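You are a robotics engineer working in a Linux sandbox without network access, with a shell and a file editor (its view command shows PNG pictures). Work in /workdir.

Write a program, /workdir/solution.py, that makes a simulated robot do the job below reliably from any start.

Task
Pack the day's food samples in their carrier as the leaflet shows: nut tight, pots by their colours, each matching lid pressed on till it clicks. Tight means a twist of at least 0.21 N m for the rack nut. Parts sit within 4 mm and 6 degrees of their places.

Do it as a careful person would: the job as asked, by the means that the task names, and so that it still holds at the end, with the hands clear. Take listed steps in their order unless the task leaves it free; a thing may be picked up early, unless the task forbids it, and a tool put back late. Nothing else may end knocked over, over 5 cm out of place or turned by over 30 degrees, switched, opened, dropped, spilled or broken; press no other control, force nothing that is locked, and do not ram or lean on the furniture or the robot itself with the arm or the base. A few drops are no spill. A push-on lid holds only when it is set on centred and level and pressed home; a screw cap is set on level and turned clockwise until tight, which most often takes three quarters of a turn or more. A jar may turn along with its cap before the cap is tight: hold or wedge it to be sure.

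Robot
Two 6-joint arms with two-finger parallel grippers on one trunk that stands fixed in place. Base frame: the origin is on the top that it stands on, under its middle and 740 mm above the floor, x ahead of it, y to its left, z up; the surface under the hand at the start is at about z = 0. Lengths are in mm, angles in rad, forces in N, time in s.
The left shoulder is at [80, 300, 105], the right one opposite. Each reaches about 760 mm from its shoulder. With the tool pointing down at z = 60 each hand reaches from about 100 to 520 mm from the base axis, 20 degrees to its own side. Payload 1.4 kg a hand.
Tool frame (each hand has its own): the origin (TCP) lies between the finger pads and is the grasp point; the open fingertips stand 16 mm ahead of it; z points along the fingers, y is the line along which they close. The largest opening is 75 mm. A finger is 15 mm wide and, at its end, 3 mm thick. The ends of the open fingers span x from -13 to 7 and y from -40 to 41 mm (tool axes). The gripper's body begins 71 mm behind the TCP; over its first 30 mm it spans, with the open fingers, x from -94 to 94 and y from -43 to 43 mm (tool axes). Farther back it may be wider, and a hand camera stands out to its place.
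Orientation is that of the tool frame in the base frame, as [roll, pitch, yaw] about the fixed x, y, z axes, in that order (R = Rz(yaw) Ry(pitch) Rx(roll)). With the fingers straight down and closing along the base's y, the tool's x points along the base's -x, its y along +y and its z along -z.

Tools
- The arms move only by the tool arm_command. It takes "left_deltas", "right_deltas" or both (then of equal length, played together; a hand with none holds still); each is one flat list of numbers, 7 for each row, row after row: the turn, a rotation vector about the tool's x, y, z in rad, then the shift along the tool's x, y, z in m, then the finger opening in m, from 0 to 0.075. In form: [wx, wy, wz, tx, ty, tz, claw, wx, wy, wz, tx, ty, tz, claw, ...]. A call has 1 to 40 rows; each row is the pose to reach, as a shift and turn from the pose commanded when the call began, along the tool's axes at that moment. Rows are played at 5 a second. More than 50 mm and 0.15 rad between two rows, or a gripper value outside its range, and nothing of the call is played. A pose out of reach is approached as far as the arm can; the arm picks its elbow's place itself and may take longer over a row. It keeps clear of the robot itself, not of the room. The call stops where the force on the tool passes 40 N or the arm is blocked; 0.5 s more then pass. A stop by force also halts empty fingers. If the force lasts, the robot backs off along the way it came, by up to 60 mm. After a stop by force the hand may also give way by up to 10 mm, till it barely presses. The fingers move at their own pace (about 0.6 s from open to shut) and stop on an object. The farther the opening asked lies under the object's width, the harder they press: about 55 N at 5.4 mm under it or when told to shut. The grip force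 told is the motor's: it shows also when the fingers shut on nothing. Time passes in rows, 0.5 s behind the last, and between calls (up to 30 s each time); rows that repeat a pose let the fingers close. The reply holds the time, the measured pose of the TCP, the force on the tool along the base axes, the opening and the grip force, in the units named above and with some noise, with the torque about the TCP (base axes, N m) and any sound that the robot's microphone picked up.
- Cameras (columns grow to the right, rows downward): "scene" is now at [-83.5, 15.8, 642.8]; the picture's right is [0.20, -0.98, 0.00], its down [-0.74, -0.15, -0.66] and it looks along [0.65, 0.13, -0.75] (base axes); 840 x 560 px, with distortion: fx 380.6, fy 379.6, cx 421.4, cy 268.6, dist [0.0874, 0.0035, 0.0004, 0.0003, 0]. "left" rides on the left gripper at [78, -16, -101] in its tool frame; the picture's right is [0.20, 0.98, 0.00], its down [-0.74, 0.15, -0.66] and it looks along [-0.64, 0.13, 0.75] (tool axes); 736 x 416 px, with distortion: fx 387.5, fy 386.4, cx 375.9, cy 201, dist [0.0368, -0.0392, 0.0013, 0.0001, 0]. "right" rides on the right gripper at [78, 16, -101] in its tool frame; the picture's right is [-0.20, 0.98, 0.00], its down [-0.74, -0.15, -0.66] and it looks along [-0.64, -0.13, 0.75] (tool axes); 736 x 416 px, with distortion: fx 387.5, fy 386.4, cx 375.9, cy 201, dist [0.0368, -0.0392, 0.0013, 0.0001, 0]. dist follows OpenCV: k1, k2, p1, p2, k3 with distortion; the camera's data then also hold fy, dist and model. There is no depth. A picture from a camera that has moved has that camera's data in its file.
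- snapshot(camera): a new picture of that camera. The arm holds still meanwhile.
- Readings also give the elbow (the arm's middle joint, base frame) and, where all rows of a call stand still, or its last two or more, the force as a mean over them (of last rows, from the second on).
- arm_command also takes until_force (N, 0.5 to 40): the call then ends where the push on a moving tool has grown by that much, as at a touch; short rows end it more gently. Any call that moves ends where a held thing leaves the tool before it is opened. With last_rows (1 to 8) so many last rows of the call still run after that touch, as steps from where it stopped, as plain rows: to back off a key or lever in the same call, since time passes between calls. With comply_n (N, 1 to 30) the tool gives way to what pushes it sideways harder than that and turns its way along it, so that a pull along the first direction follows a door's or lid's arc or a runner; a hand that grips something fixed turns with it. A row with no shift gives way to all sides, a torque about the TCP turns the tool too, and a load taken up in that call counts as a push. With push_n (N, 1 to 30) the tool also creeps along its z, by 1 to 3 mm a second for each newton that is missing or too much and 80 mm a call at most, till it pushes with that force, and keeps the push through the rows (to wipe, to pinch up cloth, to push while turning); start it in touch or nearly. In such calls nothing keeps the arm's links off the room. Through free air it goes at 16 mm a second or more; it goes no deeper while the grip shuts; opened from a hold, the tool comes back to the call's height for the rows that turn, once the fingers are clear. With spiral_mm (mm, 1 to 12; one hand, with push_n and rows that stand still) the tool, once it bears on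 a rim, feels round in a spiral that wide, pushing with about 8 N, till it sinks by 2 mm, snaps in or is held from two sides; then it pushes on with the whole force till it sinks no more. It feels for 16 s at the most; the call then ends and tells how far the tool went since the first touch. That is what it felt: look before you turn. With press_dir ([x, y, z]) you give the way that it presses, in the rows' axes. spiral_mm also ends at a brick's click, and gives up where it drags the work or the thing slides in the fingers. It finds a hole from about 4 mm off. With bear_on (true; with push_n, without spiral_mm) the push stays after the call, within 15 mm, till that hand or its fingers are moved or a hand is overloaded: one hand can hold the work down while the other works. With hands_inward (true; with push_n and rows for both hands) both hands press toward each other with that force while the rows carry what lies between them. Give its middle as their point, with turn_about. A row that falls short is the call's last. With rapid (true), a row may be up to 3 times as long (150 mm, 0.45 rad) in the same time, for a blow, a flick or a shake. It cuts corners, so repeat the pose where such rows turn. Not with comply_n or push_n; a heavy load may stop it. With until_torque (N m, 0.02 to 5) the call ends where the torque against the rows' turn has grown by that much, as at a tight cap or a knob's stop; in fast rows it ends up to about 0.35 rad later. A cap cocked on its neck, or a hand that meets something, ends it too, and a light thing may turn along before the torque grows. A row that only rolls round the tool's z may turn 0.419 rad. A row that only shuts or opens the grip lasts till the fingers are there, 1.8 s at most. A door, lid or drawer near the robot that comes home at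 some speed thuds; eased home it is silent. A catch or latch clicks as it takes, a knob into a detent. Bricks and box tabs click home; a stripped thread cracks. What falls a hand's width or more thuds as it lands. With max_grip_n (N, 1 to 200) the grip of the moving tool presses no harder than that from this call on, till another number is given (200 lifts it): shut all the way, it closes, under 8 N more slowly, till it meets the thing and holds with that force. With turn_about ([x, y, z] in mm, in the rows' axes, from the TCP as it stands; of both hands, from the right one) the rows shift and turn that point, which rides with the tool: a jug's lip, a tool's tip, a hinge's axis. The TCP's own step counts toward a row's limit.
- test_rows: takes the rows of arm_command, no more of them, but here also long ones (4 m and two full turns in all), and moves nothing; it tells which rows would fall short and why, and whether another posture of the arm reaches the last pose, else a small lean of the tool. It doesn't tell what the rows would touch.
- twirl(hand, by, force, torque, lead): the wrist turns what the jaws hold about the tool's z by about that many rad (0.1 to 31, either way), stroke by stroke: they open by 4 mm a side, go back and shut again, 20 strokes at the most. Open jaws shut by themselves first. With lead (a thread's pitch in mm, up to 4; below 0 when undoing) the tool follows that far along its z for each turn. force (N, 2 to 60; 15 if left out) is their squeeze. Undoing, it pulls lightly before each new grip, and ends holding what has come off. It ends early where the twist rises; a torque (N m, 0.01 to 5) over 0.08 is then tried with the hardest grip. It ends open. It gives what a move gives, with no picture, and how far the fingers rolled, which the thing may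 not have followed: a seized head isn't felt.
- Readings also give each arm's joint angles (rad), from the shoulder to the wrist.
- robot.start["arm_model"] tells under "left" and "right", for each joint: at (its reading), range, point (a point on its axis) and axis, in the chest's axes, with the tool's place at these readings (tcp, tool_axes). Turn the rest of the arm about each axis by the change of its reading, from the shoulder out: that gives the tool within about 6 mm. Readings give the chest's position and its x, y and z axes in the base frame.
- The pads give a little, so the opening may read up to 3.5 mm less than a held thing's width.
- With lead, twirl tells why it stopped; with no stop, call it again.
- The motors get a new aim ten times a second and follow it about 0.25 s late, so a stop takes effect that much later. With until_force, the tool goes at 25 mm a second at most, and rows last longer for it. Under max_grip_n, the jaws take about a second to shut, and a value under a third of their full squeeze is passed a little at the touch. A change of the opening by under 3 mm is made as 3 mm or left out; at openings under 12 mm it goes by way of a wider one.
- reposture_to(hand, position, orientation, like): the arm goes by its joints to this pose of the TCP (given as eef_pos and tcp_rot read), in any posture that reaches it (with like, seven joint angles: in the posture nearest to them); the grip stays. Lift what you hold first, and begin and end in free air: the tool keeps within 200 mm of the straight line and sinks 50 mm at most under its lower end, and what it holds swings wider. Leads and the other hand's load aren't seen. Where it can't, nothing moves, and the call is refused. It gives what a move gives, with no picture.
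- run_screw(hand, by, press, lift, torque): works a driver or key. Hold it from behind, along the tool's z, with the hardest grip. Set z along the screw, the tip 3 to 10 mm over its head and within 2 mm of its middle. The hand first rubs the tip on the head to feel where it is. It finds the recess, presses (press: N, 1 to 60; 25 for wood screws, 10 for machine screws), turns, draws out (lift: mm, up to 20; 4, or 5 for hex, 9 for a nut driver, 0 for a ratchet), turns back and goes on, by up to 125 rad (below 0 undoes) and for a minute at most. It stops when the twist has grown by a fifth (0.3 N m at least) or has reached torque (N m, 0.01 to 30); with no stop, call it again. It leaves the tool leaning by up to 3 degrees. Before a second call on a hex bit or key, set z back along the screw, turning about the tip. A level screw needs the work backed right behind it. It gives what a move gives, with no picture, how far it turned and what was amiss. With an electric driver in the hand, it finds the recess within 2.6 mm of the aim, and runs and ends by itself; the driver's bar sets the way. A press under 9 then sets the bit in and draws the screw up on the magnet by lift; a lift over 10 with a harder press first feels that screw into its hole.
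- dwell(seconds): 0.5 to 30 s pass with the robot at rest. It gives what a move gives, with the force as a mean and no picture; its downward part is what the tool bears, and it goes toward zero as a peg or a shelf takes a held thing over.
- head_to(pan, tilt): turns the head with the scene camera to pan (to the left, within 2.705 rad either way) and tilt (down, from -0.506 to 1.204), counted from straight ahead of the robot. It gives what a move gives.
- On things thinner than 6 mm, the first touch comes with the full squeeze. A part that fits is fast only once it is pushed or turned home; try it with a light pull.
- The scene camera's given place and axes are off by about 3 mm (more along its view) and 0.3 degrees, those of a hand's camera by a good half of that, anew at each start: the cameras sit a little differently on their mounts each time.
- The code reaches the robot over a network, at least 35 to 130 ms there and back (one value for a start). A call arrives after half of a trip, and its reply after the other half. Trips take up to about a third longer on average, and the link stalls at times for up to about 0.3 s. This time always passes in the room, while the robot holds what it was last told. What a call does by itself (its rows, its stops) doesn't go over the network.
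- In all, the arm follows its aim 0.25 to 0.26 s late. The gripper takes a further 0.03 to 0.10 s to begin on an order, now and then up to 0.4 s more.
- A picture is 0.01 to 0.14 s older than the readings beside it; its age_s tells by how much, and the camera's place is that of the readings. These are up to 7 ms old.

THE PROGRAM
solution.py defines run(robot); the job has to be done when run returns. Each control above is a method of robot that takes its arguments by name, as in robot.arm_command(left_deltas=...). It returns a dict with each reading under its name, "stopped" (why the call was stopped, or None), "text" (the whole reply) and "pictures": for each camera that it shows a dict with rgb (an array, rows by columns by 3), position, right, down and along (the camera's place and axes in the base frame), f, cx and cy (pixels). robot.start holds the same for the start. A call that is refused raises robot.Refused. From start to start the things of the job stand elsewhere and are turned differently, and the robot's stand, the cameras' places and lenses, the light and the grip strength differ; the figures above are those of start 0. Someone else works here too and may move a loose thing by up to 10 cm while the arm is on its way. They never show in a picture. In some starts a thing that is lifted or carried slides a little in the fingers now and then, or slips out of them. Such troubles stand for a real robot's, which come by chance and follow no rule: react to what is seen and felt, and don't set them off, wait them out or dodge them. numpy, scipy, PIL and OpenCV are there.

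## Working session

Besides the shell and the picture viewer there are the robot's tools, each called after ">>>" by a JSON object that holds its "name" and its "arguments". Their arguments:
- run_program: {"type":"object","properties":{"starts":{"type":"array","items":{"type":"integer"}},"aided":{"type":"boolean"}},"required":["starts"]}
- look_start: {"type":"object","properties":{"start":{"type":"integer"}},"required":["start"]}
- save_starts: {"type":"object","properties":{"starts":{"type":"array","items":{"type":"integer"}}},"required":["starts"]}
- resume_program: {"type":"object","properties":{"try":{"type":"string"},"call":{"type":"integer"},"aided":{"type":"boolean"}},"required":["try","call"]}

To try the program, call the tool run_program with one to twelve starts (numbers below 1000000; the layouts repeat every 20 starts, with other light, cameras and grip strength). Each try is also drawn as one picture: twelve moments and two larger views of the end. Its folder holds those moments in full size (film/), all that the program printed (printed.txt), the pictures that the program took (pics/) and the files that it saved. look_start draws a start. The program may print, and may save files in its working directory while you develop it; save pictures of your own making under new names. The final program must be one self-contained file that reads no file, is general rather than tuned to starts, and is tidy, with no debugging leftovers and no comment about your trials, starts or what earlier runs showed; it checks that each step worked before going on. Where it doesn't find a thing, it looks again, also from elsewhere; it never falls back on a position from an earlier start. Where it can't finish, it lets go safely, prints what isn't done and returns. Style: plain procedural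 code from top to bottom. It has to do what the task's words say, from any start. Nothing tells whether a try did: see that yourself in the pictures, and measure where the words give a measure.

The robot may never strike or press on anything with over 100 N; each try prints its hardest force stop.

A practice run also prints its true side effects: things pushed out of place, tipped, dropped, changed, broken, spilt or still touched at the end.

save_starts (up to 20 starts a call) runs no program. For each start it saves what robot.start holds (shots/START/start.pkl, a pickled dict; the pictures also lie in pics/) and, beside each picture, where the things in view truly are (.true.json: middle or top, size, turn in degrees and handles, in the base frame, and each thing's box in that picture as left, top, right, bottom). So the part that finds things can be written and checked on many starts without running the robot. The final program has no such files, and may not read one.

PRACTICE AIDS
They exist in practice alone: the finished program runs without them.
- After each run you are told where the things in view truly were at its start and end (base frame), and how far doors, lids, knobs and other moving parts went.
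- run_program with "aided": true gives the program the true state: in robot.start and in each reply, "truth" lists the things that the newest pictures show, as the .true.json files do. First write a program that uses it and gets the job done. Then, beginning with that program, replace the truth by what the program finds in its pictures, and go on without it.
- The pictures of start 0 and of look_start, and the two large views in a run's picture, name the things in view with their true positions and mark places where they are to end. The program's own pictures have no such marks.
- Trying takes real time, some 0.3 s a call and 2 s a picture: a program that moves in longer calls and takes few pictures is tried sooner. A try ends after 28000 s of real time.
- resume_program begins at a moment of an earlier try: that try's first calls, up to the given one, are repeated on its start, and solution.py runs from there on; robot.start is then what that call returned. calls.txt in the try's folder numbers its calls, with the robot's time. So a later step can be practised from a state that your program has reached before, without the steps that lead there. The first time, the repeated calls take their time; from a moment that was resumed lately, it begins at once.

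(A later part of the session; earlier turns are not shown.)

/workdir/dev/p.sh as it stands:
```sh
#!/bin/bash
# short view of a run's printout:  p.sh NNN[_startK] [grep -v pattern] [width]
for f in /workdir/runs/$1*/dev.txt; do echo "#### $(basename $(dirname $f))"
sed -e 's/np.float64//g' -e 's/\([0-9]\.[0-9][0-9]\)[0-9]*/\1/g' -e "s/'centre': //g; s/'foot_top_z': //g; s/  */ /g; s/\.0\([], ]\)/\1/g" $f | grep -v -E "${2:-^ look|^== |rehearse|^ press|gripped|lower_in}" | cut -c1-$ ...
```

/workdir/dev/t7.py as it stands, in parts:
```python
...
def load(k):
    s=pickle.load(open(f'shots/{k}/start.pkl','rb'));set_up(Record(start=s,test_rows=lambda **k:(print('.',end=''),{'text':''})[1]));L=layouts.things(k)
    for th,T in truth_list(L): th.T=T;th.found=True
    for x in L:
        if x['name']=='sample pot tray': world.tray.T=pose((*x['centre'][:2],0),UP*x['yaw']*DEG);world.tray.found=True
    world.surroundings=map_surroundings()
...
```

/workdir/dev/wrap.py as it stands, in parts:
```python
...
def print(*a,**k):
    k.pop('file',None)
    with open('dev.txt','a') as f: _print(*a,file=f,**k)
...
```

>>> {"name": "run_program", "arguments": {"starts": [33,39,1,3,4,6,7,8], "aided": true}}

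```text
start 33: the program ran to its end; ended at 3013 s after 1708 calls; force stops 0; side effects: none; picture: runs/024_start33/film.png
truly, at the start (base frame, mm): sample carrier middle [263.0, -19.0, 53.0], turned 98.0 degrees; cold pack middle [153.0, 220.0, 15.0], turned -90.0 degrees; cold pack middle [225.0, 220.0, 15.0], turned -90.0 degrees; pot rack middle [335.0, 220.0, 33.0], turned -90.0 degrees; lentil sample pot middle [290.0, -350.0, 37.0], turned -90.0 degrees; omelette sample pot middle [160.0, -270.0, 37.0], turned -90.0 degrees; salad sample pot middle [290.0, -270.0, 37.0], turned -90.0 degrees; rack nut middle [160.0, -205.0, 11.0], turned -90.0 degrees; red pot lid middle [225.0, -230.0, 10.0], turned -90.0 degrees; blue pot lid middle [370.0, -198.0, 10.0], turned 1.0 degrees; green pot lid middle [360.0, -350.0, 10.0], turned -90.0 degrees; yellow pot lid middle [225.0, -315.0, 10.0], turned -90.0 degrees; sample pot tray middle [265.0, -280.0, 5.0], turned -90.0 degrees; teal t-shirt middle [357.0, 459.0, 48.0], its own corners (two of the hem, then the upper outer ends) [[366.0, 365.0, 8.0], [339.0, 469.0, 6.0], [486.0, 378.0, 16.0], [298.0, 390.0, 5.0]], the middle of its top edge [390.0, 569.0, 9.0], 12% lying open; cold pack tray middle [265.0, 220.0, 6.0], turned -90.0 degrees; laundry basket middle [380.0, 467.0, 43.0], turned -90.0 degrees
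truly, at the end (base frame, mm): sample carrier middle [264.0, -19.0, 53.0], turned 98.0 degrees; cold pack middle [224.0, -25.0, 21.0], turned -82.0 degrees; cold pack middle [304.0, -12.0, 21.0], turned -82.0 degrees; pot rack middle [263.0, -19.0, 71.0], turned -82.0 degrees; lentil sample pot middle [229.0, -70.0, 65.0], turned -27.0 degrees; omelette sample pot middle [218.0, 22.0, 65.0], turned -3.0 degrees; salad sample pot middle [308.0, -59.0, 65.0], turned -95.0 degrees; custard sample pot middle [297.0, 32.0, 65.0], turned 18.0 degrees; rack nut middle [264.0, -19.0, 98.0], turned -178.0 degrees; red pot lid middle [207.0, -154.0, 15.0], turned -63.0 degrees; blue pot lid middle [218.0, 22.0, 97.0], turned 65.0 degrees; green pot lid middle [305.0, -284.0, 10.0], turned 105.0 degrees; yellow pot lid middle [297.0, 32.0, 97.0], turned -18.0 degrees; red napkin middle [223.0, -545.0, 25.0], its own corners [[170.0, -453.0, 6.0], [170.0, -598.0, 7.0], [250.0, -637.0, 49.0], [284.0, -457.0, 6.0]], 35% lying open; cane basket middle [195.0, -528.0, 20.0], turned -90.0 degrees; teal t-shirt middle [357.0, 459.0, 48.0], its own corners (two of the hem, then the upper outer ends) [[366.0, 365.0, 8.0], [339.0, 469.0, 6.0], [486.0, 378.0, 16.0], [298.0, 390.0, 5.0]], the middle of its top edge [390.0, 569.0, 9.0], 12% lying open

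start 39: the program ran to its end; ended at 335 s after 1579 calls; force stops 0; side effects: none; picture: runs/024_start39/film.png
truly, at the start (base frame, mm): sample carrier middle [255.0, -27.0, 53.0], turned -160.0 degrees; cold pack middle [153.0, 244.0, 15.0], turned -90.0 degrees; cold pack middle [225.0, 220.0, 15.0], turned -90.0 degrees; pot rack middle [335.0, 220.0, 33.0], turned -90.0 degrees; lentil sample pot middle [290.0, -350.0, 37.0], turned -90.0 degrees; omelette sample pot middle [160.0, -270.0, 37.0], turned -90.0 degrees; salad sample pot middle [290.0, -270.0, 37.0], turned -90.0 degrees; rack nut middle [160.0, -205.0, 11.0], turned -90.0 degrees; red pot lid middle [225.0, -230.0, 10.0], turned -90.0 degrees; blue pot lid middle [360.0, -220.0, 10.0], turned -90.0 degrees; green pot lid middle [360.0, -350.0, 10.0], turned -90.0 degrees; yellow pot lid middle [225.0, -315.0, 10.0], turned -90.0 degrees; sample pot tray middle [265.0, -280.0, 5.0], turned -90.0 degrees; teal t-shirt middle [357.0, 459.0, 48.0], its own corners (two of the hem, then the upper outer ends) [[366.0, 365.0, 8.0], [339.0, 469.0, 6.0], [486.0, 378.0, 16.0], [298.0, 390.0, 5.0]], the middle of its top edge [390.0, 569.0, 9.0], 12% lying open; cold pack tray middle [265.0, 220.0, 6.0], turned -90.0 degrees; laundry basket middle [380.0, 467.0, 43.0], turned -90.0 degrees
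truly, at the end (base frame, mm): sample carrier middle [255.0, -27.0, 53.0], turned -160.0 degrees; cold pack middle [153.0, 244.0, 15.0], turned -90.0 degrees; cold pack middle [225.0, 220.0, 15.0], turned -90.0 degrees; pot rack middle [335.0, 220.0, 33.0], turned -90.0 degrees; lentil sample pot middle [290.0, -350.0, 37.0], turned -90.0 degrees; omelette sample pot middle [160.0, -270.0, 37.0], turned -90.0 degrees; salad sample pot middle [290.0, -270.0, 37.0], turned -90.0 degrees; custard sample pot middle [160.0, -350.0, 37.0], turned -90.0 degrees; rack nut middle [160.0, -205.0, 11.0], turned -90.0 degrees; red pot lid middle [225.0, -230.0, 10.0], turned -90.0 degrees; blue pot lid middle [360.0, -220.0, 10.0], turned -90.0 degrees; green pot lid middle [360.0, -350.0, 10.0], turned -90.0 degrees; yellow pot lid middle [225.0, -315.0, 10.0], turned -90.0 degrees; red napkin middle [223.0, -545.0, 25.0], its own corners [[170.0, -453.0, 6.0], [170.0, -598.0, 7.0], [250.0, -637.0, 49.0], [284.0, -457.0, 6.0]], 35% lying open; cane basket middle [195.0, -528.0, 20.0], turned -90.0 degrees; teal t-shirt middle [357.0, 459.0, 48.0], its own corners (two of the hem, then the upper outer ends) [[366.0, 365.0, 8.0], [339.0, 469.0, 6.0], [486.0, 378.0, 16.0], [298.0, 390.0, 5.0]], the middle of its top edge [390.0, 569.0, 9.0], 12% lying open

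start 1: the program ran to its end; ended at 1181 s after 551 calls; force stops 0; side effects: none; picture: runs/024_start1/film.png
truly, at the start (base frame, mm): sample carrier middle [279.0, 32.0, 53.0], turned -84.0 degrees; cold pack middle [171.0, 272.0, 15.0], turned -90.0 degrees; cold pack middle [243.0, 272.0, 15.0], turned -90.0 degrees; pot rack middle [353.0, 271.0, 33.0], turned -90.0 degrees; lentil sample pot middle [333.0, -289.0, 37.0], turned -88.0 degrees; omelette sample pot middle [200.0, -215.0, 37.0], turned -88.0 degrees; salad sample pot middle [330.0, -209.0, 37.0], turned -88.0 degrees; custard sample pot middle [203.0, -295.0, 37.0], turned -88.0 degrees; rack nut middle [212.0, -159.0, 11.0], turned 38.0 degrees; red pot lid middle [291.0, -143.0, 10.0], turned 170.0 degrees; blue pot lid middle [397.0, -156.0, 10.0], turned -88.0 degrees; green pot lid middle [420.0, -254.0, 10.0], turned 82.0 degrees; yellow pot lid middle [267.0, -257.0, 10.0], turned -88.0 degrees; cold pack tray middle [283.0, 271.0, 6.0], turned -90.0 degrees; sample pot tray middle [305.0, -220.0, 5.0], turned -88.0 degrees; teal t-shirt middle [407.0, 509.0, 48.0], its own corners (two of the hem, then the upper outer ends) [[416.0, 415.0, 8.0], [389.0, 519.0, 6.0], [536.0, 428.0, 16.0], [348.0, 440.0, 5.0]], the middle of its top edge [440.0, 619.0, 9.0], 12% lying open
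truly, at the end (base frame, mm): sample carrier middle [279.0, 32.0, 53.0], turned -84.0 degrees; cold pack middle [239.0, 27.0, 21.0], turned -84.0 degrees; cold pack middle [319.0, 34.0, 21.0], turned -84.0 degrees; pot rack middle [278.0, 32.0, 71.0], turned -84.0 degrees; lentil sample pot middle [314.0, 81.0, 65.0], turned -31.0 degrees; omelette sample pot middle [324.0, -10.0, 65.0], turned -160.0 degrees; salad sample pot middle [233.0, 72.0, 65.0], turned -10.0 degrees; custard sample pot middle [243.0, -18.0, 65.0], turned -125.0 degrees; rack nut middle [279.0, 32.0, 98.0], turned -6.0 degrees; red pot lid middle [314.0, 81.0, 97.0], turned 138.0 degrees; blue pot lid middle [324.0, -10.0, 97.0], turned -123.0 degrees; green pot lid middle [233.0, 72.0, 97.0], turned 147.0 degrees; yellow pot lid middle [243.0, -18.0, 97.0], turned -90.0 degrees; red napkin middle [273.0, -495.0, 25.0], its own corners [[220.0, -403.0, 6.0], [220.0, -548.0, 7.0], [300.0, -587.0, 49.0], [334.0, -407.0, 6.0]], 35% lying open; cane basket middle [245.0, -478.0, 20.0], turned -90.0 degrees; teal t-shirt middle [407.0, 509.0, 48.0], its own corners (two of the hem, then the upper outer ends) [[416.0, 415.0, 8.0], [389.0, 519.0, 6.0], [536.0, 428.0, 16.0], [348.0, 440.0, 5.0]], the middle of its top edge [440.0, 619.0, 9.0], 12% lying open

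start 3: the program ran to its end; ended at 1133 s after 475 calls; force stops 0; side effects: none; picture: runs/024_start3/film.png
truly, at the start (base frame, mm): sample carrier middle [235.0, 13.0, 53.0], turned 0.0 degrees; cold pack middle [203.0, 260.0, 15.0], turned -94.0 degrees; cold pack middle [275.0, 255.0, 15.0], turned -94.0 degrees; pot rack middle [385.0, 247.0, 33.0], turned -94.0 degrees; lentil sample pot middle [331.0, -302.0, 37.0], turned -96.0 degrees; omelette sample pot middle [211.0, -208.0, 37.0], turned -96.0 degrees; salad sample pot middle [340.0, -223.0, 37.0], turned -96.0 degrees; custard sample pot middle [202.0, -288.0, 37.0], turned -96.0 degrees; rack nut middle [218.0, -144.0, 11.0], turned -96.0 degrees; red pot lid middle [280.0, -176.0, 10.0], turned -96.0 degrees; blue pot lid middle [415.0, -181.0, 10.0], turned -96.0 degrees; green pot lid middle [420.0, -251.0, 10.0], turned 79.0 degrees; yellow pot lid middle [270.0, -260.0, 10.0], turned -96.0 degrees; cold pack tray middle [315.0, 252.0, 6.0], turned -94.0 degrees; sample pot tray middle [314.0, -230.0, 5.0], turned -96.0 degrees; teal t-shirt middle [407.0, 509.0, 48.0], its own corners (two of the hem, then the upper outer ends) [[416.0, 415.0, 8.0], [389.0, 519.0, 6.0], [536.0, 428.0, 16.0], [348.0, 440.0, 5.0]], the middle of its top edge [440.0, 619.0, 9.0], 12% lying open
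truly, at the end (base frame, mm): sample carrier middle [235.0, 13.0, 53.0], turned 0.0 degrees; cold pack middle [235.0, -27.0, 21.0], turned -180.0 degrees; cold pack middle [234.0, 54.0, 21.0], turned 0.0 degrees; pot rack middle [234.0, 13.0, 71.0], turned 180.0 degrees; lentil sample pot middle [190.0, 54.0, 65.0], turned -17.0 degrees; omelette sample pot middle [282.0, 53.0, 65.0], turned -68.0 degrees; salad sample pot middle [189.0, -27.0, 65.0], turned -57.0 degrees; custard sample pot middle [281.0, -27.0, 65.0], turned -130.0 degrees; rack nut middle [235.0, 13.0, 98.0], turned -116.0 degrees; red pot lid middle [190.0, 54.0, 97.0], turned -62.0 degrees; blue pot lid middle [282.0, 53.0, 97.0], turned -137.0 degrees; green pot lid middle [189.0, -27.0, 97.0], turned 151.0 degrees; yellow pot lid middle [281.0, -27.0, 97.0], turned -56.0 degrees; red napkin middle [273.0, -495.0, 25.0], its own corners [[220.0, -403.0, 6.0], [220.0, -548.0, 7.0], [300.0, -587.0, 49.0], [334.0, -407.0, 6.0]], 35% lying open; cane basket middle [245.0, -478.0, 20.0], turned -90.0 degrees; teal t-shirt middle [407.0, 509.0, 48.0], its own corners (two of the hem, then the upper outer ends) [[416.0, 415.0, 8.0], [389.0, 519.0, 6.0], [536.0, 428.0, 16.0], [348.0, 440.0, 5.0]], the middle of its top edge [440.0, 619.0, 9.0], 12% lying open

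start 4: the program ran to its end; ended at 1263 s after 488 calls; force stops 0; side effects: none; picture: runs/024_start4/film.png
truly, at the start (base frame, mm): sample carrier middle [324.0, 18.0, 53.0], turned 82.0 degrees; cold pack middle [253.0, 260.0, 15.0], turned -89.0 degrees; cold pack middle [325.0, 261.0, 15.0], turned -89.0 degrees; pot rack middle [435.0, 263.0, 33.0], turned -89.0 degrees; lentil sample pot middle [386.0, -304.0, 37.0], turned -87.0 degrees; omelette sample pot middle [252.0, -231.0, 37.0], turned -87.0 degrees; salad sample pot middle [382.0, -224.0, 37.0], turned -87.0 degrees; custard sample pot middle [256.0, -311.0, 37.0], turned -87.0 degrees; rack nut middle [230.0, -149.0, 11.0], turned -115.0 degrees; red pot lid middle [315.0, -188.0, 10.0], turned -87.0 degrees; blue pot lid middle [449.0, -171.0, 10.0], turned -87.0 degrees; green pot lid middle [462.0, -250.0, 10.0], turned -24.0 degrees; yellow pot lid middle [319.0, -273.0, 10.0], turned -87.0 degrees; cold pack tray middle [365.0, 262.0, 6.0], turned -89.0 degrees; sample pot tray middle [357.0, -236.0, 5.0], turned -87.0 degrees; teal t-shirt middle [457.0, 509.0, 48.0], its own corners (two of the hem, then the upper outer ends) [[466.0, 415.0, 8.0], [439.0, 519.0, 6.0], [586.0, 428.0, 16.0], [398.0, 440.0, 5.0]], the middle of its top edge [490.0, 619.0, 9.0], 12% lying open
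truly, at the end (base frame, mm): sample carrier middle [323.0, 19.0, 53.0], turned 82.0 degrees; cold pack middle [362.0, 12.0, 21.0], turned -98.0 degrees; cold pack middle [283.0, 25.0, 21.0], turned -98.0 degrees; pot rack middle [323.0, 18.0, 70.0], turned -98.0 degrees; lentil sample pot middle [277.0, -20.0, 65.0], turned -42.0 degrees; omelette sample pot middle [289.0, 69.0, 65.0], turned -36.0 degrees; salad sample pot middle [355.0, -33.0, 65.0], turned -112.0 degrees; custard sample pot middle [368.0, 57.0, 65.0], turned -88.0 degrees; rack nut middle [323.0, 19.0, 98.0], turned -92.0 degrees; red pot lid middle [277.0, -20.0, 97.0], turned -60.0 degrees; blue pot lid middle [289.0, 69.0, 97.0], turned -49.0 degrees; green pot lid middle [355.0, -33.0, 97.0], turned 4.0 degrees; yellow pot lid middle [368.0, 57.0, 97.0], turned -52.0 degrees; cane basket middle [295.0, -478.0, 20.0], turned -90.0 degrees; red napkin middle [323.0, -495.0, 25.0], its own corners [[270.0, -403.0, 6.0], [270.0, -548.0, 7.0], [350.0, -587.0, 49.0], [384.0, -407.0, 6.0]], 35% lying open; teal t-shirt middle [457.0, 509.0, 48.0], its own corners (two of the hem, then the upper outer ends) [[466.0, 415.0, 8.0], [439.0, 519.0, 6.0], [586.0, 428.0, 16.0], [398.0, 440.0, 5.0]], the middle of its top edge [490.0, 619.0, 9.0], 12% lying open

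start 6: the program ran to its end; ended at 1315 s after 591 calls; force stops 0; side effects: none; picture: runs/024_start6/film.png
truly, at the start (base frame, mm): sample carrier middle [298.0, 24.0, 53.0], turned 170.0 degrees; cold pack middle [203.0, 270.0, 15.0], turned -90.0 degrees; cold pack middle [275.0, 270.0, 15.0], turned -90.0 degrees; pot rack middle [385.0, 270.0, 33.0], turned -90.0 degrees; lentil sample pot middle [340.0, -290.0, 37.0], turned -87.0 degrees; omelette sample pot middle [206.0, -218.0, 37.0], turned -87.0 degrees; salad sample pot middle [336.0, -210.0, 37.0], turned -87.0 degrees; custard sample pot middle [211.0, -297.0, 37.0], turned -87.0 degrees; rack nut middle [203.0, -153.0, 11.0], turned -87.0 degrees; red pot lid middle [269.0, -174.0, 10.0], turned -87.0 degrees; blue pot lid middle [426.0, -187.0, 10.0], turned 83.0 degrees; green pot lid middle [410.0, -286.0, 10.0], turned -87.0 degrees; yellow pot lid middle [274.0, -259.0, 10.0], turned -87.0 degrees; cold pack tray middle [315.0, 270.0, 6.0], turned -90.0 degrees; sample pot tray middle [312.0, -222.0, 5.0], turned -87.0 degrees; teal t-shirt middle [407.0, 509.0, 48.0], its own corners (two of the hem, then the upper outer ends) [[416.0, 415.0, 8.0], [389.0, 519.0, 6.0], [536.0, 428.0, 16.0], [348.0, 440.0, 5.0]], the middle of its top edge [440.0, 619.0, 9.0], 12% lying open
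truly, at the end (base frame, mm): sample carrier middle [298.0, 23.0, 53.0], turned 170.0 degrees; cold pack middle [304.0, 63.0, 21.0], turned -10.0 degrees; cold pack middle [290.0, -15.0, 21.0], turned -10.0 degrees; pot rack middle [298.0, 24.0, 71.0], turned 170.0 degrees; lentil sample pot middle [336.0, -24.0, 65.0], turned -93.0 degrees; omelette sample pot middle [246.0, -7.0, 65.0], turned -74.0 degrees; salad sample pot middle [349.0, 55.0, 65.0], turned -58.0 degrees; custard sample pot middle [259.0, 70.0, 65.0], turned 5.0 degrees; rack nut middle [298.0, 23.0, 98.0], turned -126.0 degrees; red pot lid middle [336.0, -24.0, 97.0], turned -76.0 degrees; blue pot lid middle [246.0, -7.0, 97.0], turned 139.0 degrees; green pot lid middle [349.0, 55.0, 97.0], turned -52.0 degrees; yellow pot lid middle [259.0, 70.0, 97.0], turned -23.0 degrees; red napkin middle [273.0, -495.0, 25.0], its own corners [[220.0, -403.0, 6.0], [220.0, -548.0, 7.0], [300.0, -587.0, 49.0], [334.0, -407.0, 6.0]], 35% lying open; cane basket middle [245.0, -478.0, 20.0], turned -90.0 degrees; teal t-shirt middle [407.0, 509.0, 48.0], its own corners (two of the hem, then the upper outer ends) [[416.0, 415.0, 8.0], [389.0, 519.0, 6.0], [536.0, 428.0, 16.0], [348.0, 440.0, 5.0]], the middle of its top edge [440.0, 619.0, 9.0], 12% lying open

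start 7: the program ran to its end; ended at 1066 s after 447 calls; force stops 0; side effects: none; picture: runs/024_start7/film.png
truly, at the start (base frame, mm): sample carrier middle [338.0, -22.0, 53.0], turned -10.0 degrees; cold pack middle [229.0, 218.0, 15.0], turned -89.0 degrees; cold pack middle [301.0, 219.0, 15.0], turned -89.0 degrees; pot rack middle [411.0, 220.0, 33.0], turned -89.0 degrees; lentil sample pot middle [374.0, -348.0, 37.0], turned -90.0 degrees; omelette sample pot middle [244.0, -269.0, 37.0], turned -90.0 degrees; salad sample pot middle [374.0, -268.0, 37.0], turned -90.0 degrees; custard sample pot middle [244.0, -349.0, 37.0], turned -90.0 degrees; rack nut middle [252.0, -186.0, 11.0], turned -117.0 degrees; red pot lid middle [309.0, -228.0, 10.0], turned -90.0 degrees; blue pot lid middle [413.0, -199.0, 10.0], turned 173.0 degrees; green pot lid middle [459.0, -339.0, 10.0], turned 127.0 degrees; yellow pot lid middle [309.0, -313.0, 10.0], turned -90.0 degrees; sample pot tray middle [349.0, -278.0, 5.0], turned -90.0 degrees; cold pack tray middle [341.0, 219.0, 6.0], turned -89.0 degrees; teal t-shirt middle [457.0, 459.0, 48.0], its own corners (two of the hem, then the upper outer ends) [[466.0, 365.0, 8.0], [439.0, 469.0, 6.0], [586.0, 378.0, 16.0], [398.0, 390.0, 5.0]], the middle of its top edge [490.0, 569.0, 9.0], 12% lying open
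truly, at the end (base frame, mm): sample carrier middle [338.0, -22.0, 53.0], turned -10.0 degrees; cold pack middle [331.0, -62.0, 21.0], turned 170.0 degrees; cold pack middle [345.0, 16.0, 21.0], turned -10.0 degrees; pot rack middle [338.0, -23.0, 71.0], turned 170.0 degrees; lentil sample pot middle [299.0, 24.0, 65.0], turned 7.0 degrees; omelette sample pot middle [390.0, 9.0, 65.0], turned -60.0 degrees; salad sample pot middle [287.0, -53.0, 65.0], turned -50.0 degrees; custard sample pot middle [375.0, -71.0, 65.0], turned -81.0 degrees; rack nut middle [338.0, -22.0, 98.0], turned -28.0 degrees; red pot lid middle [299.0, 24.0, 97.0], turned -46.0 degrees; blue pot lid middle [390.0, 9.0, 97.0], turned 121.0 degrees; green pot lid middle [287.0, -53.0, 97.0], turned 163.0 degrees; yellow pot lid middle [375.0, -71.0, 97.0], turned -53.0 degrees; cane basket middle [295.0, -528.0, 20.0], turned -90.0 degrees; red napkin middle [323.0, -545.0, 25.0], its own corners [[270.0, -453.0, 6.0], [270.0, -598.0, 7.0], [350.0, -637.0, 49.0], [384.0, -457.0, 6.0]], 35% lying open; teal t-shirt middle [457.0, 459.0, 48.0], its own corners (two of the hem, then the upper outer ends) [[466.0, 365.0, 8.0], [439.0, 469.0, 6.0], [586.0, 378.0, 16.0], [398.0, 390.0, 5.0]], the middle of its top edge [490.0, 569.0, 9.0], 12% lying open

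start 8: the program ran to its end; ended at 1086 s after 463 calls; force stops 0; side effects: none; picture: runs/024_start8/film.png
truly, at the start (base frame, mm): sample carrier middle [268.0, 24.0, 53.0], turned -102.0 degrees; cold pack middle [203.0, 270.0, 15.0], turned -90.0 degrees; cold pack middle [275.0, 270.0, 15.0], turned -90.0 degrees; pot rack middle [385.0, 270.0, 33.0], turned -90.0 degrees; lentil sample pot middle [340.0, -300.0, 37.0], turned -90.0 degrees; omelette sample pot middle [210.0, -220.0, 37.0], turned -90.0 degrees; salad sample pot middle [340.0, -220.0, 37.0], turned -90.0 degrees; custard sample pot middle [210.0, -300.0, 37.0], turned -90.0 degrees; rack nut middle [210.0, -155.0, 11.0], turned -90.0 degrees; red pot lid middle [275.0, -180.0, 10.0], turned -90.0 degrees; blue pot lid middle [430.0, -184.0, 10.0], turned -179.0 degrees; green pot lid middle [410.0, -300.0, 10.0], turned -90.0 degrees; yellow pot lid middle [275.0, -265.0, 10.0], turned -90.0 degrees; cold pack tray middle [315.0, 270.0, 6.0], turned -90.0 degrees; sample pot tray middle [315.0, -230.0, 5.0], turned -90.0 degrees; teal t-shirt middle [407.0, 509.0, 48.0], its own corners (two of the hem, then the upper outer ends) [[416.0, 415.0, 8.0], [389.0, 519.0, 6.0], [536.0, 428.0, 16.0], [348.0, 440.0, 5.0]], the middle of its top edge [440.0, 619.0, 9.0], 12% lying open
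truly, at the end (base frame, mm): sample carrier middle [268.0, 24.0, 53.0], turned -102.0 degrees; cold pack middle [229.0, 33.0, 21.0], turned -102.0 degrees; cold pack middle [306.0, 17.0, 21.0], turned -102.0 degrees; pot rack middle [268.0, 25.0, 71.0], turned -102.0 degrees; lentil sample pot middle [316.0, 60.0, 65.0], turned -39.0 degrees; omelette sample pot middle [298.0, -28.0, 65.0], turned -126.0 degrees; salad sample pot middle [237.0, 77.0, 65.0], turned -30.0 degrees; custard sample pot middle [219.0, -13.0, 65.0], turned -24.0 degrees; rack nut middle [268.0, 24.0, 98.0], turned -124.0 degrees; red pot lid middle [316.0, 60.0, 97.0], turned -63.0 degrees; blue pot lid middle [298.0, -28.0, 97.0], turned -134.0 degrees; green pot lid middle [237.0, 77.0, 97.0], turned 62.0 degrees; yellow pot lid middle [219.0, -13.0, 97.0], turned -29.0 degrees; red napkin middle [273.0, -495.0, 25.0], its own corners [[220.0, -403.0, 6.0], [220.0, -548.0, 7.0], [300.0, -587.0, 49.0], [334.0, -407.0, 6.0]], 35% lying open; cane basket middle [245.0, -478.0, 20.0], turned -90.0 degrees; teal t-shirt middle [407.0, 509.0, 48.0], its own corners (two of the hem, then the upper outer ends) [[416.0, 415.0, 8.0], [389.0, 519.0, 6.0], [536.0, 428.0, 16.0], [348.0, 440.0, 5.0]], the middle of its top edge [440.0, 619.0, 9.0], 12% lying open
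```

```bash
cd /workdir; cat > dev/s.sh <<'EOF'
#!/bin/bash
# only the unusual lines of a run
/workdir/dev/p.sh $1 '^ look|^== |rehearse|gripped|lower_in|^ press|heard: snap$| SITS |^PLAN.*[0-9] $|^ twists|^ nut:|^ carrier:|^TIGHTEN|^JIGGLE.* 2$' ${2:-150} | uniq -c | sed 's/^ *1 //' 
EOF
chmod +x dev/s.sh; for k in 1 3 4 6 7 8 39; do dev/s.sh 024_start$k/ ; done 2>&1 | grep -v '^####.*runs'; ls -d runs/024*
```

```text
basename: extra operand ‘/workdir/runs/024_start1/film’
Try 'basename --help' for more information.
sed: can't read /workdir/runs/024_start1/*/dev.txt: No such file or directory
#### 
basename: extra operand ‘/workdir/runs/024_start3/film’
Try 'basename --help' for more information.
sed: can't read /workdir/runs/024_start3/*/dev.txt: No such file or directory
#### 
basename: extra operand ‘/workdir/runs/024_start4/film’
Try 'basename --help' for more information.
sed: can't read /workdir/runs/024_start4/*/dev.txt: No such file or directory
#### 
basename: extra operand ‘/workdir/runs/024_start6/film’
Try 'basename --help' for more information.
sed: can't read /workdir/runs/024_start6/*/dev.txt: No such file or directory
#### 
basename: extra operand ‘/workdir/runs/024_start7/film’
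Try 'basename --help' for more information.
sed: can't read /workdir/runs/024_start7/*/dev.txt: No such file or directory
#### 
basename: extra operand ‘/workdir/runs/024_start8/film’
Try 'basename --help' for more information.
sed: can't read /workdir/runs/024_start8/*/dev.txt: No such file or directory
#### 
basename: extra operand ‘/workdir/runs/024_start39/film’
Try 'basename --help' for more information.
sed: can't read /workdir/runs/024_start39/*/dev.txt: No such file or directory
#### 
runs/024_start1
runs/024_start3
runs/024_start33
runs/024_start39
runs/024_start4
runs/024_start6
runs/024_start7
runs/024_start8
```

```bash
cd /workdir && dev/p.sh 024_start33 '^ look|^== |rehearse|gripped|lower_in|^ press|heard: snap$| SITS |^ twists|^ nut:|^ carrier:|^TIGHTEN' 130 | head -120
```

```text
#### 024_start33
PLAN cold pack 1 left open 68 lean 5 shift 35 pick r199 h -55 put r426 h -28 cost 2.8 tip 6 top 145 
JIGGLE cold pack 1 2
PLAN cold pack 2 left open 68 lean 5 shift 29 pick r140 h -41 put r389 h -17 cost 1.3 tip 0 top 160 
PLAN rack left open 46 lean 10 shift -0 pick r286 h -29 put r377 h 20 cost 0.8 tip 0 top 146 
PLAN nut right open 42 lean 5 shift -1 pick r137 h 9 put r347 h -1 cost 12.6 tip 0 top 138 
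 [399 arm_command t=362] None | right hand out of reach, approached as far as the arm can: row 8 (row 8: the arm would meet the ro
the arm fell short
PLAN nut right open 42 lean -5 shift 1 pick r139 h -21 put r348 h -91 cost 1.3 tip 0 top 138 
PLAN yellow pot right open 62 lean 5 shift -0 pick r110 h 48 put r407 h -2 cost 0.5 tip 6 top 173 
 [606 arm_command t=716] None | right hand out of reach, approached as far as the arm can: row 20 (row 20: the arm would meet the 
the arm fell short
PLAN yellow pot right open 62 lean 5 shift -0 pick r110 h -28 put r406 h -2 cost 0.4 tip 6 top 173 
PLAN blue pot right open 62 lean 0 shift -0 pick r103 h -21 put r357 h 19 cost 0.2 tip 0 top 135 
PLAN green pot right open 62 lean 0 shift -0 pick r230 h 2 put r346 h -36 cost 0.2 tip 0 top 129 
PLAN red pot right open 62 lean 5 shift -0 pick r234 h 2 put r285 h -1 cost 0.3 tip 0 top 130 
PLAN yellow lid right open 64 lean 5 shift -1 pick r163 h -14 put r404 h -3 cost 0.7 tip 0 top 138 
PLAN blue lid right open 64 lean 25 shift -5 pick r322 h -12 put r354 h 6 cost 6 tip 0 top 138 
PLAN green lid right open 64 lean 0 shift -0 pick r304 h 93 put r346 h 8 cost 1.1 tip 0 top 126 
the green lid has moved
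PLAN green lid right open 64 lean 0 shift -0 pick r275 h -7 put r346 h 8 cost 0.4 tip 0 top 126 
the green lid has gone
FIND green lid
 green lid: true [334, -274] z[4, 16] yaw 102 tilt 180 est [ 334.3 -273.9 5. ] yaw 148.0
PLAN green lid right open 64 lean 0 shift -0 pick r275 h 52 put r346 h 8 cost 0.6 tip 0 top 126 
JIGGLE green lid 2
JIGGLE green lid 4
STUCK green lid
 green lid: true [309, -61] z[98, 110] yaw 96 tilt 180 est [310.5 -59.9 97.3] yaw 140.6
JIGGLE green lid 2
JIGGLE green lid 4
STUCK green lid
 green lid: true [309, -61] z[98, 110] yaw 96 tilt 180 est [310.4 -61.3 97.2] yaw 140.0
JIGGLE green lid 2
JIGGLE green lid 4
STUCK green lid
 green lid: true [308, -61] z[98, 110] yaw 95 tilt 180 est [310.3 -61.1 97.2] yaw 141.7
the green lid will not go home
 placed [-150.2 156.1 -85.9] tilt 0.6 NOT SEATED green lid: true [332, -275] z[4, 16] yaw 102 tilt 180
PLAN green lid right open 64 lean 0 shift -0 pick r273 h 40 put r347 h -37 cost 0.7 tip 0 top 136 
JIGGLE green lid 2
JIGGLE green lid 4
STUCK green lid
 green lid: true [308, -62] z[98, 110] yaw 64 tilt 180 est [308.6 -61.4 98.3] yaw 114.9
JIGGLE green lid 2
JIGGLE green lid 4
STUCK green lid
 green lid: true [308, -61] z[98, 110] yaw 64 tilt 179 est [308.4 -60.8 98.6] yaw 114.8
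JIGGLE green lid 2
JIGGLE green lid 4
STUCK green lid
 green lid: true [307, -61] z[98, 110] yaw 64 tilt 180 est [309.1 -60.6 96.6] yaw 114.4
the green lid will not go home
 placed [-149.8 157.4 -84.6] tilt 0.3 NOT SEATED green lid: true [332, -275] z[4, 16] yaw 103 tilt 180
PLAN green lid right open 64 lean 0 shift -0 pick r272 h 44 put r347 h 53 cost 0.8 tip 0 top 126 
JIGGLE green lid 2
JIGGLE green lid 4
STUCK green lid
 green lid: true [308, -60] z[98, 111] yaw 151 tilt 179 est [308.8 -60.9 98.4] yaw -161.7
JIGGLE green lid 2
JIGGLE green lid 4
STUCK green lid
 green lid: true [308, -60] z[98, 111] yaw 151 tilt 179 est [309.8 -60.1 98.7] yaw -161.7
JIGGLE green lid 2
JIGGLE green lid 4
STUCK green lid
 green lid: true [308, -62] z[98, 111] yaw 150 tilt 179 est [309.6 -62.5 98.7] yaw -161.7
the green lid will not go home
 placed [-150.2 159.9 -85.6] tilt 0.5 NOT SEATED green lid: true [330, -278] z[4, 16] yaw 103 tilt 180
PLAN green lid right open 64 lean 0 shift -0 pick r270 h 42 put r346 h -82 cost 0.9 tip 0 top 126 
JIGGLE green lid 2
JIGGLE green lid 4
STUCK green lid
 green lid: true [308, -62] z[98, 111] yaw 18 tilt 179 est [309.4 -60.6 97.1] yaw 65.6
JIGGLE green lid 2
JIGGLE green lid 4
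STUCK green lid
 green lid: true [308, -61] z[98, 111] yaw 18 tilt 179 est [309.2 -60.4 97.1] yaw 64.5
JIGGLE green lid 2
JIGGLE green lid 4
STUCK green lid
 green lid: true [308, -60] z[97, 112] yaw 18 tilt 178 est [309.1 -58.8 97.6] yaw 64.5
the green lid will not go home
 placed [-150.1 160.9 -86.3] tilt 0.3 NOT SEATED green lid: true [330, -279] z[4, 16] yaw 103 tilt 180
PLAN green lid right open 64 lean 0 shift -0 pick r270 h 40 put r347 h 98 cost 1 tip 0 top 126 
JIGGLE green lid 2
JIGGLE green lid 4
STUCK green lid
 green lid: true [309, -60] z[98, 110] yaw -160 tilt 179 est [310.7 -60.7 98.2] yaw -114.1
JIGGLE green lid 2
JIGGLE green lid 4
STUCK green lid
 green lid: true [308, -59] z[98, 111] yaw -159 tilt 179 est [309.6 -59. 99.1] yaw -113.3
JIGGLE green lid 2
JIGGLE green lid 4
STUCK green lid
 green lid: true [310, -60] z[98, 111] yaw -159 tilt 179 est [311.3 -60.3 99.6] yaw -113.8
the green lid will not go home
 placed [-148.3 163.5 -86.6] tilt 0.3 NOT SEATED green lid: true [329, -280] z[4, 16] yaw 104 tilt 180
PLAN green lid right open 64 lean 0 shift -0 pick r269 h 39 put r347 h-112 cost 1.4 tip 0 top 127 
JIGGLE green lid 2
JIGGLE green lid 4
STUCK green lid
 green lid: true [311, -62] z[98, 111] yaw -8 tilt 179 est [312.4 -61.3 98.5] yaw 35.8
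JIGGLE green lid 2
JIGGLE green lid 4
STUCK green lid
 green lid: true [312, -62] z[98, 111] yaw -8 tilt 179 est [312.6 -60.4 99.3] yaw 35.7
JIGGLE green lid 2
JIGGLE green lid 4
STUCK green lid
 green lid: true [310, -61] z[98, 111] yaw -7 tilt 179 est [310.5 -59.9 98.7] yaw 35.1
the green lid will not go home
 placed [-148.4 165.4 -84.6] tilt 0.3 NOT SEATED green lid: true [328, -279] z[4, 16] yaw 105 tilt 180
PLAN green lid right open 64 lean 25 shift -5 pick r263 h 23 put r343 h -7 cost 2.2 tip 0 top 127 
JIGGLE green lid 2
JIGGLE green lid 4
STUCK green lid
 green lid: true [310, -60] z[98, 110] yaw 115 tilt 180 est [312.5 -59.6 97.1] yaw 157.0
JIGGLE green lid 2
```

```bash
cd /workdir && sed -i 's#for f in /workdir/runs/$1\*/dev.txt#for f in /workdir/runs/$1/dev.txt#' dev/p.sh; for k in 1 3 4 6 7 8 39; do dev/s.sh 024_start$k ; done 2>&1; dev/p.sh 024_start33 'zzz' 190 | grep -A22 -m1 'PLAN green lid'
```

```text
#### 024_start1
JIGGLE cold pack 1 4
STUCK cold pack 1
 cold pack 1: true [318, 37] z[10, 33] yaw -84 tilt 1 est [316.8 41.5 13.1] yaw 95.7
JIGGLE rack 4
 [390 arm_command t=896] stopped in row 7 (right hand): the held thing left the tool; the commanded pose is now the measured one | stopped in row 7 (r
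stopped in row 7 (right hand): the held thing left the tool; the commanded pose is now the measured one
the yellow pot slipped out
FIND yellow pot
 yellow pot: true [205, -296] z[4, 70] yaw -87 tilt 0 est [ 203.6 -296.5 5.3] yaw 134.6
The carrier is packed.
END calls 551 t 1180.6 cpu 108
#### 024_start3
The carrier is packed.
END calls 475 t 1132.7 cpu 108
#### 024_start4
 [230 arm_command t=673] stopped in row 7 (left hand): the held thing left the tool; the commanded pose is now the measured one | stopped in row 7 (le
stopped in row 7 (left hand): the held thing left the tool; the commanded pose is now the measured one
 [245 arm_command t=709] stopped in row 7 (left hand): the held thing left the tool; the commanded pose is now the measured one | stopped in row 7 (le
stopped in row 7 (left hand): the held thing left the tool; the commanded pose is now the measured one
 [275 arm_command t=777] stopped in row 1 (left hand): the held thing left the tool; the commanded pose is now the measured one | stopped in row 1 (le
stopped in row 1 (left hand): the held thing left the tool; the commanded pose is now the measured one
the yellow pot has moved
Not done: the pots
END calls 488 t 1262.7 cpu 115
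#### 024_start6
JIGGLE cold pack 2 4
STUCK cold pack 2
 cold pack 2: true [305, 62] z[10, 68] yaw -10 tilt 14 est [304.6 61.5 19.4] yaw 169.9
JIGGLE cold pack 2 4
STUCK cold pack 2
 cold pack 2: true [305, 61] z[10, 67] yaw -10 tilt 14 est [305.6 60.5 19.4] yaw 169.9
JIGGLE cold pack 2 4
STUCK cold pack 2
 cold pack 2: true [306, 61] z[10, 67] yaw -10 tilt 14 est [305.5 59.6 19. ] yaw 169.9
the cold pack 2 will not go home
 placed [ 136.9 -186.8 -6.7] tilt 0.7 NOT SEATED cold pack 2: true [202, 271] z[4, 26] yaw -90 tilt 0
the green lid has moved
The carrier is packed.
END calls 591 t 1315.3 cpu 121
#### 024_start7
The carrier is packed.
END calls 447 t 1066 cpu 115
#### 024_start8
The carrier is packed.
END calls 463 t 1086.2 cpu 101
#### 024_start39
     18 out of reach
Not done: the cold packs, the rack, the nut, the pots, the lids
END calls 1579 t 126.2 cpu 127
PLAN green lid right open 64 lean 0 shift -0 pick r304 h 93 put r346 h 8 cost 1.1 tip 0 top 126 
 look 838 right: !!rlid 0.00/0.7 0,0 | !!glid 0.03/1 0,0 | ptray 0.87/0.3 9.7,8.4
 look search right green lid True ['0.91/0.6', '0.71/0.6', '0.30/0.6']
the green lid has moved
== checkpoint 839 plan t=1044 cpu 105
PLAN green lid right open 64 lean 0 shift -0 pick r275 h -7 put r346 h 8 cost 0.4 tip 0 top 126 
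 look 841 right: glid 0.81/1 4,1.7 | ptray 1.00/0.3 8.8,1.5
 look 843 right: glid 0.75/1 0.3,0 | ptray 0.96/0.3 0.2,0.1
 rehearse at 18: track [ 0.6 2. -0.7] miss [ 0.8 1.8 -0.7] rot [ 0.1 0.3 -0.2] trim [-2. -8. 8. -6. -0. -4.]
 look 845 right: !!glid 0.59/1 0,0.0
 look search right green lid False ['0.62/1.0', '0.61/1.0', '0.59/1.0']
the green lid has gone
FIND green lid
== checkpoint 846 find t=1062 cpu 107
 look 848 scene: carrier 0.94/0.4 0.1,0 | rack 0.88/0.6 0.1,0 | !!rlid 0.05/1 0,0 | blid 0.84/1 0.2,0 | ylid 0.92/1 0.1,0 | rpot 0.90/1 0.2,0.1 | gpot 0.54/1 0,0 | nut 0.85/0.8 0,0 | ptray 0
 look search scene green lid True ['1.00/1.0', '1.00/1.0', '0.98/1.0']
 green lid: true [334, -274] z[4, 16] yaw 102 tilt 180 est [ 334.3 -273.9 5. ] yaw 148.0
== checkpoint 848 plan t=1069 cpu 109
PLAN green lid right open 64 lean 0 shift -0 pick r275 h 52 put r346 h 8 cost 0.6 tip 0 top 126 
 look 850 right: !!rlid 0.00/0.4 0,0 | glid 0.78/1 1.2,0.9 | ptray 1.00/0.3 1.2,0.2
 look 852 right: !!rlid 0.00/0.3 0,0 | glid 0.76/1 0.4,0.3 | ptray 0.96/0.3 0.4,0.1
 rehearse at 18: track [-1. 1.6 0.1] miss [-1. 2. 0.3] rot [-0.2 -0.2 0.2] trim [-3. 0. -1. -3. 1. -0.]
 look 854 right: !!rlid 0.00/0.3 0,0 | glid 0.72/1 0.2,0.3
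```

```bash
cd /workdir && dev/p.sh 024_start33 'zzz' 230 | grep -A22 -m1 'PLAN blue lid'
```

```text
PLAN blue lid right open 64 lean 25 shift -5 pick r322 h -12 put r354 h 6 cost 6 tip 0 top 138 
 look 814 right: blid 0.89/0.9 1.1,0.2 | !!glid 0.00/0.4 0,0 | ptray 0.95/0.3 0.9,0.3
 look 816 right: blid 0.89/1 0.4,0.1 | !!glid 0.00/0.3 0,0 | ptray 1.00/0.3 0.3,0.1
 rehearse at 18: track [0.3 0.5 1. ] miss [0.1 0.7 0.7] rot [-0.3 0.3 0.1] trim [-3. -4. 3. -7. -3. 1.]
 look 818 right: blid 0.83/1 0.4,0.1
 rehearse at 0: track [ 0.1 -0.4 -0.1] miss [-0.2 -0.4 -0.4] rot [-0.1 0.1 -0.1] trim [-2. -6. 4. -7. -3. -1.]
 gripped 52.3
== checkpoint 819 gripped t=1000 cpu 101
 look 821 right: blid 0.78/0.9 2.9,10 | ylid 0.71/0.8 1.6,0.1 | bpot 0.67/0.4 1.1,0.1 | gpot 0.70/0.3 0.5,0.3 | nut 0.82/0.8 0.1,0.0
 look 823 right: blid 0.78/0.9 0.5,0.4 | ylid 0.81/0.7 0.9,0.2 | bpot 0.80/0.4 0.3,0.1 | gpot 0.81/0.3 0.2,0.2 | nut 0.80/0.8 0.1,0.0
 rehearse at 19: track [0.1 0.6 2.2] miss [ 0.1 -0.2 1.9] rot [ 0.5 -0.5 -0.1] trim [-4. -1. 6. -9. -7. -2.]
 look 825 right: blid 0.83/0.9 0.3,0.3 | ylid 0.84/0.5 0.3,0.1 | bpot 0.82/0.4 0.1,0 | gpot 0.60/0.3 0.1,0 | nut 0.78/0.8 0,0.0
 rehearse at 12: track [ 0.2 -1. -1. ] miss [ 0.3 -0.8 -1. ] rot [-0.1 -0.1 0.1] trim [ 0. -4. 7. -9. -3. 3.]
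 lower_in left 0.6 off [0. 1.1 0.6]
 press 12 [0.8, 1.2, 10.6] [ 0. -7. 14. -7. 4. 0.]
 press 16 [1.5, -0.1, 14.9] [ 2. -3. 13. -1. 3. -1.]
 press 20 [-0.8, -1.7, 17.4] [ 0. -3. 15. 1. 3. -0.]
 [831 arm_command t=1026] None | heard: snap
 press 24 [-0.5, 0.5, 20] [ 1. 2. 21. 1. 3. -2.]
 press 0 [-1.8, -1.2, -0.8] [ 1. -5. 11. -9. 0. 1.]
 look 836 right: blid 0.82/0.9 1.1,0.9 | ylid 0.69/0.8 1.3,0.1 | nut 0.84/0.8 0.1,0.0
 placed [-0.7 -0.1 -0.8] tilt 0.4 SITS blue lid: true [218, 22] z[91, 103] yaw 65 tilt 0
== checkpoint 836 plan t=1032 cpu 104
```

```bash
cd /workdir && python3 dev/v.py 024_start33 814 818 838 843 ; python3 - <<'EOF'
import pickle
log=pickle.load(open('/workdir/runs/024_start33/log.pkl','rb'))
last={}
for n,name,k,r in log:
    for t in r.get('truth') or []:
        if 'lid' in t['name'] or 'tray' in t['name']:
            v=(t['centre'],t['yaw'],t['tilt'])
            if last.get(t['name'])!=v and n<850: print(n,name,t['name'],v)
            last[t['name']]=v
EOF
```

```text
814 {'blue lid': True, 'green lid': False, 'pot tray': True}
818 {'blue lid': True}
838 {'red lid': False, 'green lid': False, 'pot tray': True}
843 {'green lid': True, 'pot tray': True}
1 reposture_to red pot lid ([225.0, -230.0, 10.0], -90.0, 0)
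1 reposture_to blue pot lid ([370.0, -198.0, 10.0], 1.0, 0)
1 reposture_to green pot lid ([360.0, -350.0, 10.0], -90.0, 0)
1 reposture_to yellow pot lid ([225.0, -315.0, 10.0], -90.0, 0)
1 reposture_to sample pot tray ([265.0, -280.0, 5.0], -90.0, 0)
1 reposture_to cold pack tray ([265.0, 220.0, 6.0], -90.0, 0)
738 arm_command green pot lid ([323.0, -258.0, 10.0], -92.0, 0)
796 arm_command yellow pot lid ([295.0, -39.0, 129.0], -27.0, 1)
797 arm_command yellow pot lid ([294.0, 29.0, 140.0], -19.0, 1)
799 arm_command yellow pot lid ([294.0, 30.0, 118.0], -19.0, 1)
801 arm_command yellow pot lid ([296.0, 32.0, 112.0], -18.0, 2)
803 arm_command yellow pot lid ([296.0, 30.0, 98.0], -19.0, 1)
804 arm_command yellow pot lid ([295.0, 30.0, 98.0], -19.0, 1)
805 arm_command yellow pot lid ([295.0, 30.0, 98.0], -19.0, 0)
807 arm_command yellow pot lid ([295.0, 30.0, 97.0], -19.0, 0)
810 arm_command yellow pot lid ([296.0, 30.0, 97.0], -19.0, 0)
819 arm_command red pot lid ([225.0, -231.0, 10.0], -90.0, 0)
819 arm_command blue pot lid ([370.0, -198.0, 11.0], 0.0, 1)
819 arm_command green pot lid ([323.0, -259.0, 10.0], -92.0, 0)
819 arm_command sample pot tray ([265.0, -281.0, 5.0], -90.0, 0)
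820 arm_command red pot lid ([207.0, -154.0, 15.0], -62.0, 22)
820 arm_command blue pot lid ([218.0, 20.0, 130.0], 65.0, 10)
820 arm_command green pot lid ([334.0, -274.0, 10.0], 102.0, 180)
822 arm_command blue pot lid ([218.0, 22.0, 119.0], 65.0, 1)
824 arm_command blue pot lid ([219.0, 21.0, 109.0], 65.0, 1)
826 arm_command blue pot lid ([218.0, 22.0, 103.0], 65.0, 0)
827 arm_command blue pot lid ([218.0, 22.0, 98.0], 65.0, 1)
828 arm_command blue pot lid ([218.0, 22.0, 98.0], 65.0, 0)
831 arm_command blue pot lid ([218.0, 22.0, 97.0], 65.0, 0)
837 arm_command sample pot tray ([266.0, -261.0, 5.0], -82.0, 0)
```

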